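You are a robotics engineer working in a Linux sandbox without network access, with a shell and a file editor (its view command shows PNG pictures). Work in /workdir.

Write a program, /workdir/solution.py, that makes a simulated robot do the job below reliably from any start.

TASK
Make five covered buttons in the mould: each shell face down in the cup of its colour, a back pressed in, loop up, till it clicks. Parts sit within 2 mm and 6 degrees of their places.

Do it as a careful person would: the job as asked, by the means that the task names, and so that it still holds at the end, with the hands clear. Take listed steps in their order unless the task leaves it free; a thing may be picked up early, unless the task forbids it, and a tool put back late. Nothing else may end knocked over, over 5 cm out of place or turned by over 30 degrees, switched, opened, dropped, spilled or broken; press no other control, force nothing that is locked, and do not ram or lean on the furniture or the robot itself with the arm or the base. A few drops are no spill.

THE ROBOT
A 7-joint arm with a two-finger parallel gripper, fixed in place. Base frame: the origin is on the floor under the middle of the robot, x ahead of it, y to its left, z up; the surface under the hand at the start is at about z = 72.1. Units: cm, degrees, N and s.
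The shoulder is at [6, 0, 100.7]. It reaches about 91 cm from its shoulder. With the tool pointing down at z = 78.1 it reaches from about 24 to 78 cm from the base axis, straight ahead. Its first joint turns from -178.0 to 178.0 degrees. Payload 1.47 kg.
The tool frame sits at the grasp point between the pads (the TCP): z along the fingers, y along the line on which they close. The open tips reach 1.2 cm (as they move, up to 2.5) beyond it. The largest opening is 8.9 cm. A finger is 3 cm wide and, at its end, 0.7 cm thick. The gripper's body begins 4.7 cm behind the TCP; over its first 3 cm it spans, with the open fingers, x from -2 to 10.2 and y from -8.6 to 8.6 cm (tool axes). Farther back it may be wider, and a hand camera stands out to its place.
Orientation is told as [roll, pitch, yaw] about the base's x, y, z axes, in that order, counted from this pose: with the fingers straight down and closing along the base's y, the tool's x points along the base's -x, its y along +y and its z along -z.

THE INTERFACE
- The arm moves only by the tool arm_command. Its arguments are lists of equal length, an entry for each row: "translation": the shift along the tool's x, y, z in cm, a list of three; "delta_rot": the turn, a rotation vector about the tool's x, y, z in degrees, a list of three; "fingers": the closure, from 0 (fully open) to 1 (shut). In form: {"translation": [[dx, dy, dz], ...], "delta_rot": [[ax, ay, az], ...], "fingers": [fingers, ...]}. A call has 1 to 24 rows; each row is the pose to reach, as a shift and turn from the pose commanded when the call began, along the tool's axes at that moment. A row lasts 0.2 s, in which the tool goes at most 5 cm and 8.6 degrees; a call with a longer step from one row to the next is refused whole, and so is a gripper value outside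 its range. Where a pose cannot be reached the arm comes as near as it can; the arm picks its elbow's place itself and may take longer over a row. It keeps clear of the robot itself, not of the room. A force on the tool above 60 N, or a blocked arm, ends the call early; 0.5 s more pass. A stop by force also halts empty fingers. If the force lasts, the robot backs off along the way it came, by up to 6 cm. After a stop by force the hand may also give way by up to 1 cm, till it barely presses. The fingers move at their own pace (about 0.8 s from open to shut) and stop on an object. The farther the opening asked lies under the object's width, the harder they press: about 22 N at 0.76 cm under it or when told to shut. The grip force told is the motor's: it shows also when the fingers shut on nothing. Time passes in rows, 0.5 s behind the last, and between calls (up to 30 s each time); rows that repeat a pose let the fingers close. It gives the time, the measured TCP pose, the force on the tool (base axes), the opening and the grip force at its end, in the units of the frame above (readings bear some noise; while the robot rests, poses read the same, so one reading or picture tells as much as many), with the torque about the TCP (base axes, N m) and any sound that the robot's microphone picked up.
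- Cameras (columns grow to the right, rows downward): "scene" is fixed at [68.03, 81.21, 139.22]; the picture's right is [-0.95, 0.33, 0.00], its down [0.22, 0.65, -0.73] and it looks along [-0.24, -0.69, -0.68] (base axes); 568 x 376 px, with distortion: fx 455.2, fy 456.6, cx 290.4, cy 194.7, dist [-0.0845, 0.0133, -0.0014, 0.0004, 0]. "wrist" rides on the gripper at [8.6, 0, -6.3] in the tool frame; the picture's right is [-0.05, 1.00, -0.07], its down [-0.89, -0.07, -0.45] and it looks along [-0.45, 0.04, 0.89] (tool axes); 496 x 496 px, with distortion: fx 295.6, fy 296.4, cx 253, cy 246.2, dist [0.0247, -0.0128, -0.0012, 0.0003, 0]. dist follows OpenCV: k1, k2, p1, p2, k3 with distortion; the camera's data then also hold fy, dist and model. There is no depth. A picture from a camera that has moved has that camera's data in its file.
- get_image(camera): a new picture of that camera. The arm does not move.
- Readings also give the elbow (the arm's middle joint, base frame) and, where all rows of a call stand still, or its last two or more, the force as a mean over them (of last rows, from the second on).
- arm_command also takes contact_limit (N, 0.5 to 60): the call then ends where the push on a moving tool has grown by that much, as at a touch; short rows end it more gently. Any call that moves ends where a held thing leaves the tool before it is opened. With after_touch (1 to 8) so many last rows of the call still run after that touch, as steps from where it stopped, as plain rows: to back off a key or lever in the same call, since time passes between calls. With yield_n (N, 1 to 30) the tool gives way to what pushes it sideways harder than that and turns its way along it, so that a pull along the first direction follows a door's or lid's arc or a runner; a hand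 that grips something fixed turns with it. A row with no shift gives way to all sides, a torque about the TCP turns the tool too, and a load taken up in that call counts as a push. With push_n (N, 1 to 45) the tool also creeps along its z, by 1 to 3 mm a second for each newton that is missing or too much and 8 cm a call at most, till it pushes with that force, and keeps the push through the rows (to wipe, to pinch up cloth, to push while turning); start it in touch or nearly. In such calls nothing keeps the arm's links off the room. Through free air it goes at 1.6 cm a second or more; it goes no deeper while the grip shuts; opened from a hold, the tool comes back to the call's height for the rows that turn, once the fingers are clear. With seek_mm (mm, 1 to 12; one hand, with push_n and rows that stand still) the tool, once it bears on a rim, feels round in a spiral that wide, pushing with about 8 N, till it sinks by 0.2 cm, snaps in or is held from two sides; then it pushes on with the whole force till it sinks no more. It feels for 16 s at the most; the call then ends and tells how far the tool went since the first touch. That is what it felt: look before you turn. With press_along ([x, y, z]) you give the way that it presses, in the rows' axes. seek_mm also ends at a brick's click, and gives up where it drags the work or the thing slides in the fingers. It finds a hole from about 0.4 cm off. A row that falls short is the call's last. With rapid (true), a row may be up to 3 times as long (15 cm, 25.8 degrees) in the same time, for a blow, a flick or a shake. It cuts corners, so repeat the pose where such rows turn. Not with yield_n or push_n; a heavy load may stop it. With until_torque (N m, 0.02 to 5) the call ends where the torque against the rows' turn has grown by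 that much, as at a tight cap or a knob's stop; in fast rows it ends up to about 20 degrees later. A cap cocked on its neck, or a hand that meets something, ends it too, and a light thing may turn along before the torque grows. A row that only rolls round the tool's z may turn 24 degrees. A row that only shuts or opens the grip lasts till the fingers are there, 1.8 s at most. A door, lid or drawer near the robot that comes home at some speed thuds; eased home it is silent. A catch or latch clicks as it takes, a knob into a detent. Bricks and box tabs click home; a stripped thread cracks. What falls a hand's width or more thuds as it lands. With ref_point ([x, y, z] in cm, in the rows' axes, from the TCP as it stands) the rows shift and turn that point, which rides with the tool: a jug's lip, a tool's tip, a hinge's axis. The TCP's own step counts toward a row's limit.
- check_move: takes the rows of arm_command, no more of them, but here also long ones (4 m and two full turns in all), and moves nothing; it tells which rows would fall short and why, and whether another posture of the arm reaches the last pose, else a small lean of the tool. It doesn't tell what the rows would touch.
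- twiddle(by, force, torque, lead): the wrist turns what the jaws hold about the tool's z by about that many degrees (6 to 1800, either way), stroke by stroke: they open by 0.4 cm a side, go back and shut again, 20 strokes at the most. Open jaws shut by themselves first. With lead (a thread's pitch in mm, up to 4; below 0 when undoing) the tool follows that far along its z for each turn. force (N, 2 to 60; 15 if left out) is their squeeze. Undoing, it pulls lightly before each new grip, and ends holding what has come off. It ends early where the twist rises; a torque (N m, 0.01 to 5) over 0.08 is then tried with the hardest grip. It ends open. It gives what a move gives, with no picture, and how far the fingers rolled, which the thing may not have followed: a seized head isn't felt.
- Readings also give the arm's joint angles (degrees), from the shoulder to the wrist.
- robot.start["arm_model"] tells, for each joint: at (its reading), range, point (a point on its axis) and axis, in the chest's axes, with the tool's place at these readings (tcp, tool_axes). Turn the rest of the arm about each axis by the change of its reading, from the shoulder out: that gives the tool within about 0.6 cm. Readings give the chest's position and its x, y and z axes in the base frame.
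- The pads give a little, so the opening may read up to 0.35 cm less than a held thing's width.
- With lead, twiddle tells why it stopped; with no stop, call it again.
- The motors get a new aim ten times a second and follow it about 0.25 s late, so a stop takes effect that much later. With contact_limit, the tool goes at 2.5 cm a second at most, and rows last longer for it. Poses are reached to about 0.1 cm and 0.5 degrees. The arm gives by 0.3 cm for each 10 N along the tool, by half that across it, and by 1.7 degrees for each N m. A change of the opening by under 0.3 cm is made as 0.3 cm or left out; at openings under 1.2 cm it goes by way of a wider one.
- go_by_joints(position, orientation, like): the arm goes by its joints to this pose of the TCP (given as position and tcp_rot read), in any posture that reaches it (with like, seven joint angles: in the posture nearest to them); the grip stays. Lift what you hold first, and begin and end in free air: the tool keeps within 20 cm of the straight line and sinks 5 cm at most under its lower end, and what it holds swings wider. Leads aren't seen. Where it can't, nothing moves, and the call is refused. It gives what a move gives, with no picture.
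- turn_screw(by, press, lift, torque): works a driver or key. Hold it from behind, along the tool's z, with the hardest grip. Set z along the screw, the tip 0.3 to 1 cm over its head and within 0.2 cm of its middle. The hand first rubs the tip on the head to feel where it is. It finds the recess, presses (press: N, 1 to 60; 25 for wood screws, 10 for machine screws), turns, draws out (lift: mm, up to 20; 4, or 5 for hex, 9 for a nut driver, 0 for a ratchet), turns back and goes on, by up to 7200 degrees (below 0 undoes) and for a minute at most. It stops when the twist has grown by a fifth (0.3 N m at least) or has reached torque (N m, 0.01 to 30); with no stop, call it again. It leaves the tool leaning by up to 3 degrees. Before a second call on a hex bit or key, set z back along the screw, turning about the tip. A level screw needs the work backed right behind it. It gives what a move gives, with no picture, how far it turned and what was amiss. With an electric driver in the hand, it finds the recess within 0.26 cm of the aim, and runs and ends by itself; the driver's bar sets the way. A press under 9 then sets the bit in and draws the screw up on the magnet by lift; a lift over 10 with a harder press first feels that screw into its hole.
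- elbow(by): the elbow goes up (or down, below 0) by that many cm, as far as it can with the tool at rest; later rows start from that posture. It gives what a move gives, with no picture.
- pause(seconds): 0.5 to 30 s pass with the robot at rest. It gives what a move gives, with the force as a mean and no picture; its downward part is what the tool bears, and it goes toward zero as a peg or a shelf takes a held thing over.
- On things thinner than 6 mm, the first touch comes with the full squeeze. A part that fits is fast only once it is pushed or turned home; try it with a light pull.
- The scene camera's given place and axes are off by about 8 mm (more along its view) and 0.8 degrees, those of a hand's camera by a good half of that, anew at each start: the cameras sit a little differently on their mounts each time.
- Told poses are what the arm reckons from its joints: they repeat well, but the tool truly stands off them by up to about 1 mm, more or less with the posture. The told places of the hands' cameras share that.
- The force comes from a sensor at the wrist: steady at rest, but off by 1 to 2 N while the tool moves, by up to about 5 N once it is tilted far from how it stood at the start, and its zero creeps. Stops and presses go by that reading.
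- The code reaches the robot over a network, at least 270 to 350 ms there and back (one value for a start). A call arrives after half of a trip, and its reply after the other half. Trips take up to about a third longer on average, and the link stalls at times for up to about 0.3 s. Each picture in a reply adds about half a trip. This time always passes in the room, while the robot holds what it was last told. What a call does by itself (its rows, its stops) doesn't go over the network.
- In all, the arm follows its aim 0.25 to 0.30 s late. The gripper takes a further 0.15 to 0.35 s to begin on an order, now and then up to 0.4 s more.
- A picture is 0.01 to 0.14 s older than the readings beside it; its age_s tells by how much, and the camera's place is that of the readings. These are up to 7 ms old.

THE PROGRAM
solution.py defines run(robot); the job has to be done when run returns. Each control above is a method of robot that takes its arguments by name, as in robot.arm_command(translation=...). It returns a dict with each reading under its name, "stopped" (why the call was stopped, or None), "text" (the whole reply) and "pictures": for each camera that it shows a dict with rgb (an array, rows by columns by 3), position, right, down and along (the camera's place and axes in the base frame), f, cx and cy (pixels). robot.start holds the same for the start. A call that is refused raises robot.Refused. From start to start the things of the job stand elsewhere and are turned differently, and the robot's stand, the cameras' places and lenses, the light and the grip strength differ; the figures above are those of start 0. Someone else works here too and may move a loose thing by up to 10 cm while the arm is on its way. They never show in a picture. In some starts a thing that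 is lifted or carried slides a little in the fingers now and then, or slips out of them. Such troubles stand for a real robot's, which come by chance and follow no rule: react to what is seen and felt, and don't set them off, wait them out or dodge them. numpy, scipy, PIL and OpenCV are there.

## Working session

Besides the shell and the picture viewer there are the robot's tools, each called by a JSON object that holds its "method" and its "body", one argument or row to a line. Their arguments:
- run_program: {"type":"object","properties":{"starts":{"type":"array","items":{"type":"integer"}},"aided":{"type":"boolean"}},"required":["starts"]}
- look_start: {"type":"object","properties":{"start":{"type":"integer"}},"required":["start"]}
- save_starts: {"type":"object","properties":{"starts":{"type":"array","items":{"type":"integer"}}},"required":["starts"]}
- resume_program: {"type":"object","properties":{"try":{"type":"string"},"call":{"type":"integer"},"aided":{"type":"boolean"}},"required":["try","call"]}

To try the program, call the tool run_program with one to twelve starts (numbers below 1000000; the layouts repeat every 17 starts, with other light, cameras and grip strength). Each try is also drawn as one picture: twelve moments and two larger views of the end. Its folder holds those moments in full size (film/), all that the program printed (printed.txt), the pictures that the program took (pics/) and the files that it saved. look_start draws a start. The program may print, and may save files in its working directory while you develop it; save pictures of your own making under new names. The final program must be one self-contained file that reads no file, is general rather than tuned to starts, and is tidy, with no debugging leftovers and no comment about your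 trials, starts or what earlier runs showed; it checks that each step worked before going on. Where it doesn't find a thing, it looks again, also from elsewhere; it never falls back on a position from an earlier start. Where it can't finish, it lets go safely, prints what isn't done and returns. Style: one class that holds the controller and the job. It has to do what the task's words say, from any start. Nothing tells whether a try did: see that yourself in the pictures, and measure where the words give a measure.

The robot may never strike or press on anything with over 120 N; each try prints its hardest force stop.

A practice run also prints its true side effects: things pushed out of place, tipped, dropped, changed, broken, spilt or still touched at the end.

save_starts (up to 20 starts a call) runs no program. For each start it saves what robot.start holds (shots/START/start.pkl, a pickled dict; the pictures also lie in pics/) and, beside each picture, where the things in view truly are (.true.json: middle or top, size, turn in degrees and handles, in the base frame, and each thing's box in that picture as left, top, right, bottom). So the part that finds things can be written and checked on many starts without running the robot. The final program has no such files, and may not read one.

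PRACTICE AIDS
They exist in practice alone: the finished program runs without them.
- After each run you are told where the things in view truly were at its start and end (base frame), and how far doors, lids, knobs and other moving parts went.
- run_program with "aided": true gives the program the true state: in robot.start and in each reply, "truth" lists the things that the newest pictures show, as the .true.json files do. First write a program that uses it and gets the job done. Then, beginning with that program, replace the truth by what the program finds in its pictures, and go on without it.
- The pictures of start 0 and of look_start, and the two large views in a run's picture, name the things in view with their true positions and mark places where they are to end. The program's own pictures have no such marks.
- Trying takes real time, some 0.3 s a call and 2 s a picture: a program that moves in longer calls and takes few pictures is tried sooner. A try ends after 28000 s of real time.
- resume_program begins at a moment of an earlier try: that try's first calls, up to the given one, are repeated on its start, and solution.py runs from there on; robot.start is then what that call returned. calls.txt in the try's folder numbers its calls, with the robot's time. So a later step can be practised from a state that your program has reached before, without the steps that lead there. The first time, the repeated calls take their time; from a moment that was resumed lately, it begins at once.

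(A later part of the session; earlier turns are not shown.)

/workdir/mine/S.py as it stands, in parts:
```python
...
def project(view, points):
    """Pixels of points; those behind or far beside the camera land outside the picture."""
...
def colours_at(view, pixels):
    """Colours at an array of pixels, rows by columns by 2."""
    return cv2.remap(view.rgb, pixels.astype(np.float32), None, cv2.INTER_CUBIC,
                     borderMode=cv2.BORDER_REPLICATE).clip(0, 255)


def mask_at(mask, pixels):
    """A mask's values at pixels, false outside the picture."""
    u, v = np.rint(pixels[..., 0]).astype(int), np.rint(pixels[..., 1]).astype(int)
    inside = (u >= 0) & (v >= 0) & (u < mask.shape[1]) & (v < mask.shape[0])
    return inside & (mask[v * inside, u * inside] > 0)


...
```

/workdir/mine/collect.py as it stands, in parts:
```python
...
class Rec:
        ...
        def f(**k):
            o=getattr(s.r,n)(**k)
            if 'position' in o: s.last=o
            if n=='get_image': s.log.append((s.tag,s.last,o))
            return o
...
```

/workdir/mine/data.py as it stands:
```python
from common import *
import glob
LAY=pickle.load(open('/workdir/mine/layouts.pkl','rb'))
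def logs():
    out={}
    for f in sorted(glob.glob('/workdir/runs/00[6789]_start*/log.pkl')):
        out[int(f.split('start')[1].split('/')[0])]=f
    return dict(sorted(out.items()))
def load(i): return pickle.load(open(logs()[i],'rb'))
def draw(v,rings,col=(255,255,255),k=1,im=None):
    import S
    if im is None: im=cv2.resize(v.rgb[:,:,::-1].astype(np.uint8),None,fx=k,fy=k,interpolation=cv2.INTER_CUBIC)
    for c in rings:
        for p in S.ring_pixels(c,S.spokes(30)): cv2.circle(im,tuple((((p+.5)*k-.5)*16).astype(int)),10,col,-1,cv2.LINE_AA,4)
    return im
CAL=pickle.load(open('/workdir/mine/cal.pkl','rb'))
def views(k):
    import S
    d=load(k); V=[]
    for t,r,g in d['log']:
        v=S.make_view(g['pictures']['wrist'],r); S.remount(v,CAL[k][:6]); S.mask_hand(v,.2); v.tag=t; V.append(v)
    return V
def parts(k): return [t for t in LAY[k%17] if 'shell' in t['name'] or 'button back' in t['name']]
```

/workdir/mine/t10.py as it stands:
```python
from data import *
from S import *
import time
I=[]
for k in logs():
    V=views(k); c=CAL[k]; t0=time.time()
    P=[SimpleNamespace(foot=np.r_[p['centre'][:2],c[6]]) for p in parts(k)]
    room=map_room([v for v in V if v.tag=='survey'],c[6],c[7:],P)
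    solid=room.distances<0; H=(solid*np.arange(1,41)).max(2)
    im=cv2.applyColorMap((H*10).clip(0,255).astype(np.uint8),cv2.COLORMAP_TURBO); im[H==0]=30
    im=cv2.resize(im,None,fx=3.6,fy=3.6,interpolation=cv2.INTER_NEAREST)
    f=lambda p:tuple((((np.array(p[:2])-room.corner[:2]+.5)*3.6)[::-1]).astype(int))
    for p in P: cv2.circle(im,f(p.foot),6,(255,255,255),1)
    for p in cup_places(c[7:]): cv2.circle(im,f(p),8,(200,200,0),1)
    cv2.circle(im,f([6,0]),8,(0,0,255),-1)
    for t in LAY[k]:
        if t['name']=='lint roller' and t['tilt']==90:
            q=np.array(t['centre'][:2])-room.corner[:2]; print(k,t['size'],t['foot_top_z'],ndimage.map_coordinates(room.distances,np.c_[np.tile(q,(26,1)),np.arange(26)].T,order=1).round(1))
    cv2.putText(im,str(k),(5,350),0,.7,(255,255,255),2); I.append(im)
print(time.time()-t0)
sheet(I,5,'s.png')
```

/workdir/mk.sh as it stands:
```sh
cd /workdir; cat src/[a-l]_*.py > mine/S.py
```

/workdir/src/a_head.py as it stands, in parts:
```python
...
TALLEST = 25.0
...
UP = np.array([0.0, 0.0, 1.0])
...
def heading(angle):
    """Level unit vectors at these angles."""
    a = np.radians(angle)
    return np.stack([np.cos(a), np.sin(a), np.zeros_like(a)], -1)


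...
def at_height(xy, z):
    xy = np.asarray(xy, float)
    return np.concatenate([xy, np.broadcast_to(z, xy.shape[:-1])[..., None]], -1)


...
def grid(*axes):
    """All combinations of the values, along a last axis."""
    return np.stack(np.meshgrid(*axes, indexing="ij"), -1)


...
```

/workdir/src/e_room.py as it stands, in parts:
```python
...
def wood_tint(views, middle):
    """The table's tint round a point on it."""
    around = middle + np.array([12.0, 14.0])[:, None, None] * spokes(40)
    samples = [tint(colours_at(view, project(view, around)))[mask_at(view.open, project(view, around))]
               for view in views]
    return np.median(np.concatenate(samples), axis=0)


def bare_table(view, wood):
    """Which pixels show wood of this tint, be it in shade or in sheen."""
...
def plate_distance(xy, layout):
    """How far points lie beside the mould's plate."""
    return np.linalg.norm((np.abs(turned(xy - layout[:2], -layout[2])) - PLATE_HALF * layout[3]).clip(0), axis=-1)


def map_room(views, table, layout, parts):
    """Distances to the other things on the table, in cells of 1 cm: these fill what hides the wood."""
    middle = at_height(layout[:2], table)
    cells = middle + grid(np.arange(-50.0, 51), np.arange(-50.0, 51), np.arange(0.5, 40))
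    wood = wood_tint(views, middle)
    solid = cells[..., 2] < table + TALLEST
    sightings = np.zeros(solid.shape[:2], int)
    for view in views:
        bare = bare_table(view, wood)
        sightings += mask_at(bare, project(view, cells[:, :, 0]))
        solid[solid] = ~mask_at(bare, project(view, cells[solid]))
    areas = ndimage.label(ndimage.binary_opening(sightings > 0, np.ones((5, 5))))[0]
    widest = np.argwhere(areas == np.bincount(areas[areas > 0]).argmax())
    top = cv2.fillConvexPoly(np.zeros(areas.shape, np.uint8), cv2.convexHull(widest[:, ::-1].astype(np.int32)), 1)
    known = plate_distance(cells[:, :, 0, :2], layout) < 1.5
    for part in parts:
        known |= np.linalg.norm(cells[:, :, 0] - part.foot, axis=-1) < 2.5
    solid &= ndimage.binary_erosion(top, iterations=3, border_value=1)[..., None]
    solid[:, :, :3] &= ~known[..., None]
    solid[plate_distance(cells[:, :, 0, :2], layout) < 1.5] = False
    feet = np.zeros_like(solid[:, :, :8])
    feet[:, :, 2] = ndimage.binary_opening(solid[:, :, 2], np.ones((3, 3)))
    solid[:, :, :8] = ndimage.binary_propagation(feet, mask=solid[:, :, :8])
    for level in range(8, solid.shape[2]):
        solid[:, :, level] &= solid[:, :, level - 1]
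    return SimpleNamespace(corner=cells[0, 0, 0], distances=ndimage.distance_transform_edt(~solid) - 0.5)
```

View /workdir/mine/s.png

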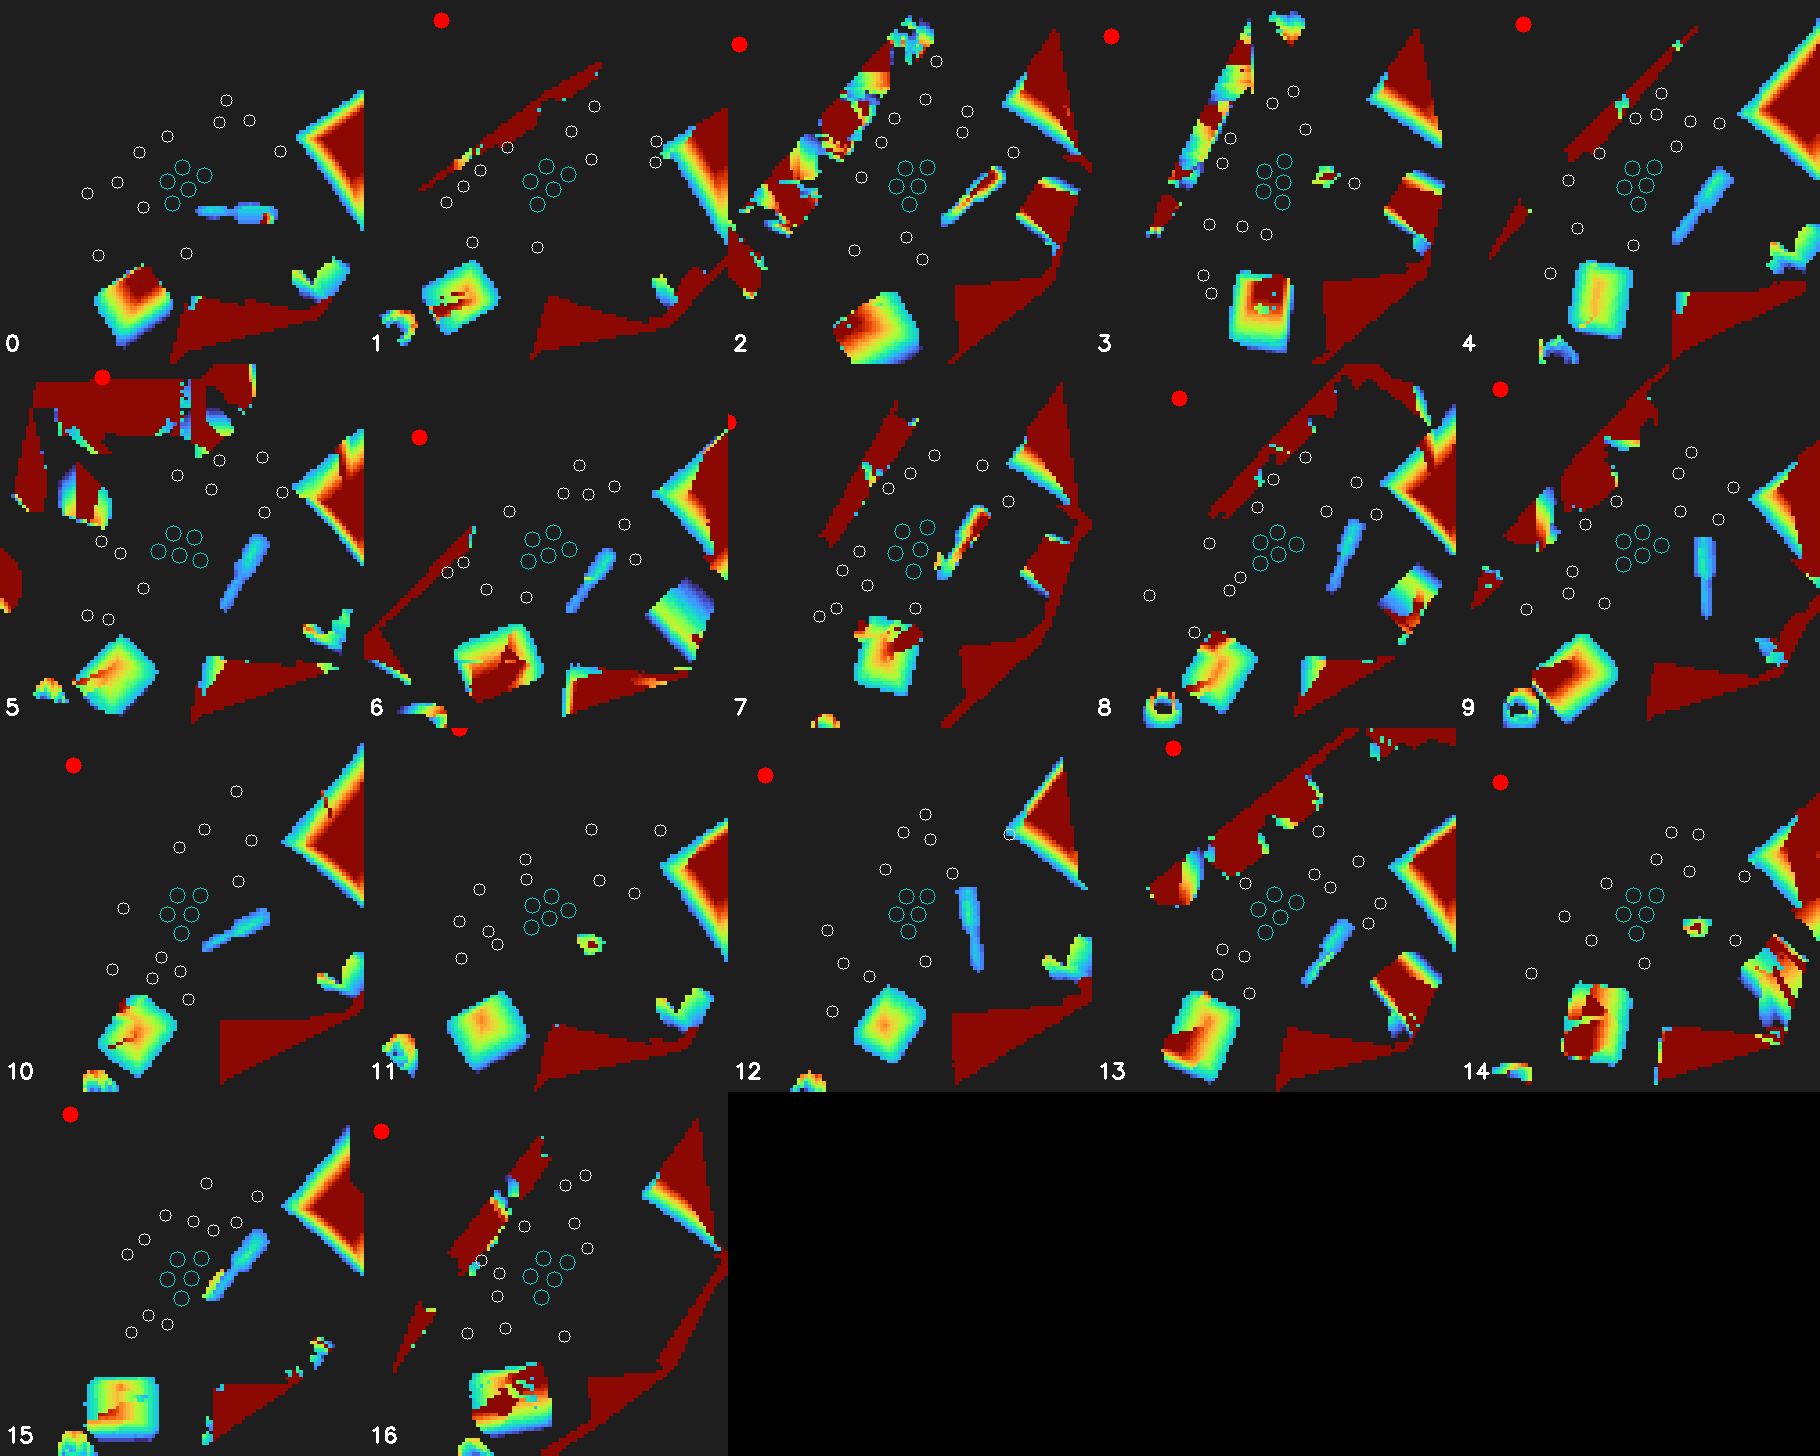

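```bash
cd /workdir && python3 - <<'E'
s=open('src/e_room.py').read()
a=s.index('def map_room')
s=s[:a]+'''def table_edge(views, middle, away, things):
    """The table's edge on the robot's side, as an inward normal and an offset: all views agree on it."""
    normals = heading(away + np.arange(-60.0, 61))
    offsets = (things @ normals.T).min(0)[:, None] - np.arange(1.0, 30.0, 0.5)
    along = np.cross(normals, UP)[:, None, None] * np.arange(-30.0, 31, 2)[:, None]
    lines = middle + (offsets - (normals @ middle)[:, None])[..., None, None] * normals[:, None, None] + along
    least = np.full(lines.shape[:-1], np.inf)
    for view in views:
        sides = [project(view, lines + step * normals[:, None, None]).reshape(offsets.size, -1, 2) for step in (-0.5, 0.5)]
        change = np.linalg.norm(colours_at(view, sides[0]) - colours_at(view, sides[1]), axis=-1)
        seen = mask_at(view.open, sides[0]) & mask_at(view.open, sides[1])
        least = np.minimum(least, np.where(seen, change, np.inf).reshape(least.shape))
    best = np.unravel_index(np.where(np.isinf(least), 0, least.clip(0, 30)).sum(-1).argmax(), offsets.shape)
    return normals[best[0]], offsets[best]


def map_room(views, table, layout, parts, edge):
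    """Distances to the other things on the table, in cells of 1 cm: these fill what hides the wood."""
    middle = at_height(layout[:2], table)
    cells = middle + grid(np.arange(-50.0, 51), np.arange(-50.0, 51), np.arange(0.5, 40))
    wood = wood_tint(views, middle)
    hidden = (cells[..., 2] < table + TALLEST) & (cells @ edge[0] > edge[1] + 2)
    hidden[plate_distance(cells[:, :, 0, :2], layout) < 1.5] = False
    for part in parts:
        hidden[np.linalg.norm(cells[:, :, 0] - part.foot, axis=-1) < 2.6, :4] = False
    votes = np.zeros(hidden.shape, int)
    for view in views:
        points = cells[hidden]
        pixels = project(view, points)
        behind = view.place + (points - view.place) * (view.place[2] - table) / (view.place[2] - points[:, 2:])
        votes[hidden] += (mask_at(view.open, pixels) & (behind @ edge[0] > edge[1] + 2)
                          & (np.linalg.norm(behind - middle, axis=1) < 50) & (plate_distance(behind[:, :2], layout) > 2))
        hidden[hidden] = ~mask_at(bare_table(view, wood), pixels)
    lumps = ndimage.label(hidden & (votes > 1), np.ones((3, 3, 3)))[0]
    solid = (lumps > 0) & (np.bincount(lumps[:, :, :10].ravel(), minlength=lumps.max() + 1) > 25)[lumps]
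    for level in range(1, solid.shape[2]):
        solid[:, :, level] |= solid[:, :, level - 1] & hidden[:, :, level]
    solid[:, :, :-3] |= solid[:, :, 3:]
    return SimpleNamespace(corner=cells[0, 0, 0], distances=ndimage.distance_transform_edt(~solid) - 0.5)


'''
open('src/e_room.py','w').write(s)
s=open('mine/t10.py').read()
s=s.replace("    room=map_room([v for v in V if v.tag=='survey'],c[6],c[7:],P)","""    V=[v for v in V if v.tag=='survey']
    edge=table_edge(V,np.r_[c[7:9],c[6]],np.degrees(np.arctan2(c[8],c[7]-6)),np.array([p.foot for p in P]))
    room=map_room(V,c[6],c[7:],P,edge)""")
s=s.replace("    cv2.circle(im,f([6,0])","    n=edge[0]; cv2.line(im,f(n*edge[1]+np.cross(n,UP)*80),f(n*edge[1]-np.cross(n,UP)*80),(200,200,200))\n    cv2.circle(im,f([6,0])")
s=s.replace("ndimage.map_coordinates(room.distances,np.c_[np.tile(q,(26,1)),np.arange(26)].T,order=1).round(1)","solid[int(q[0])-5:int(q[0])+7,int(q[1])-5:int(q[1])+7].sum((0,1))[:26]")
open('mine/t10.py','w').write(s)
E
sh mk.sh; cd mine; python3 t10.py
```

```text
1 [21.4, 5.1, 5.1] [72.0, 93.4] [18 19 22 23 26 26 26 26 28 30 26 25 25 25 22 19 18 15 15 13  9  9  8  4
  4  0]
3 [20.7, 4.9, 4.9] [72.1, 92.8] [25 27 26 28 29 29 29 29 31 28 24 19 19 17 14 14 12 12 12 12 12 12 12 12
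 12  0]
11 [21.7, 5.1, 5.1] [71.5, 93.3] [25 30 31 33 34 35 33 33 32 28 23 26 23 21 19 19 18 19 18 16 16 16 16 16
 16  0]
14 [21.8, 5.2, 5.2] [72.4, 94.3] [29 32 33 34 32 33 33 31 29 27 23 18 17 14 13 12 11 10 10  9  9  9  9  9
  9  0]
16 [22.5, 5.3, 5.3] [72.8, 95.3] [15 14 16 20 18 20 20 18 18 17 16 15 14 12  9  9  7  6  5  5  3  2  1  0
  0  0]
0.7087726593017578
```

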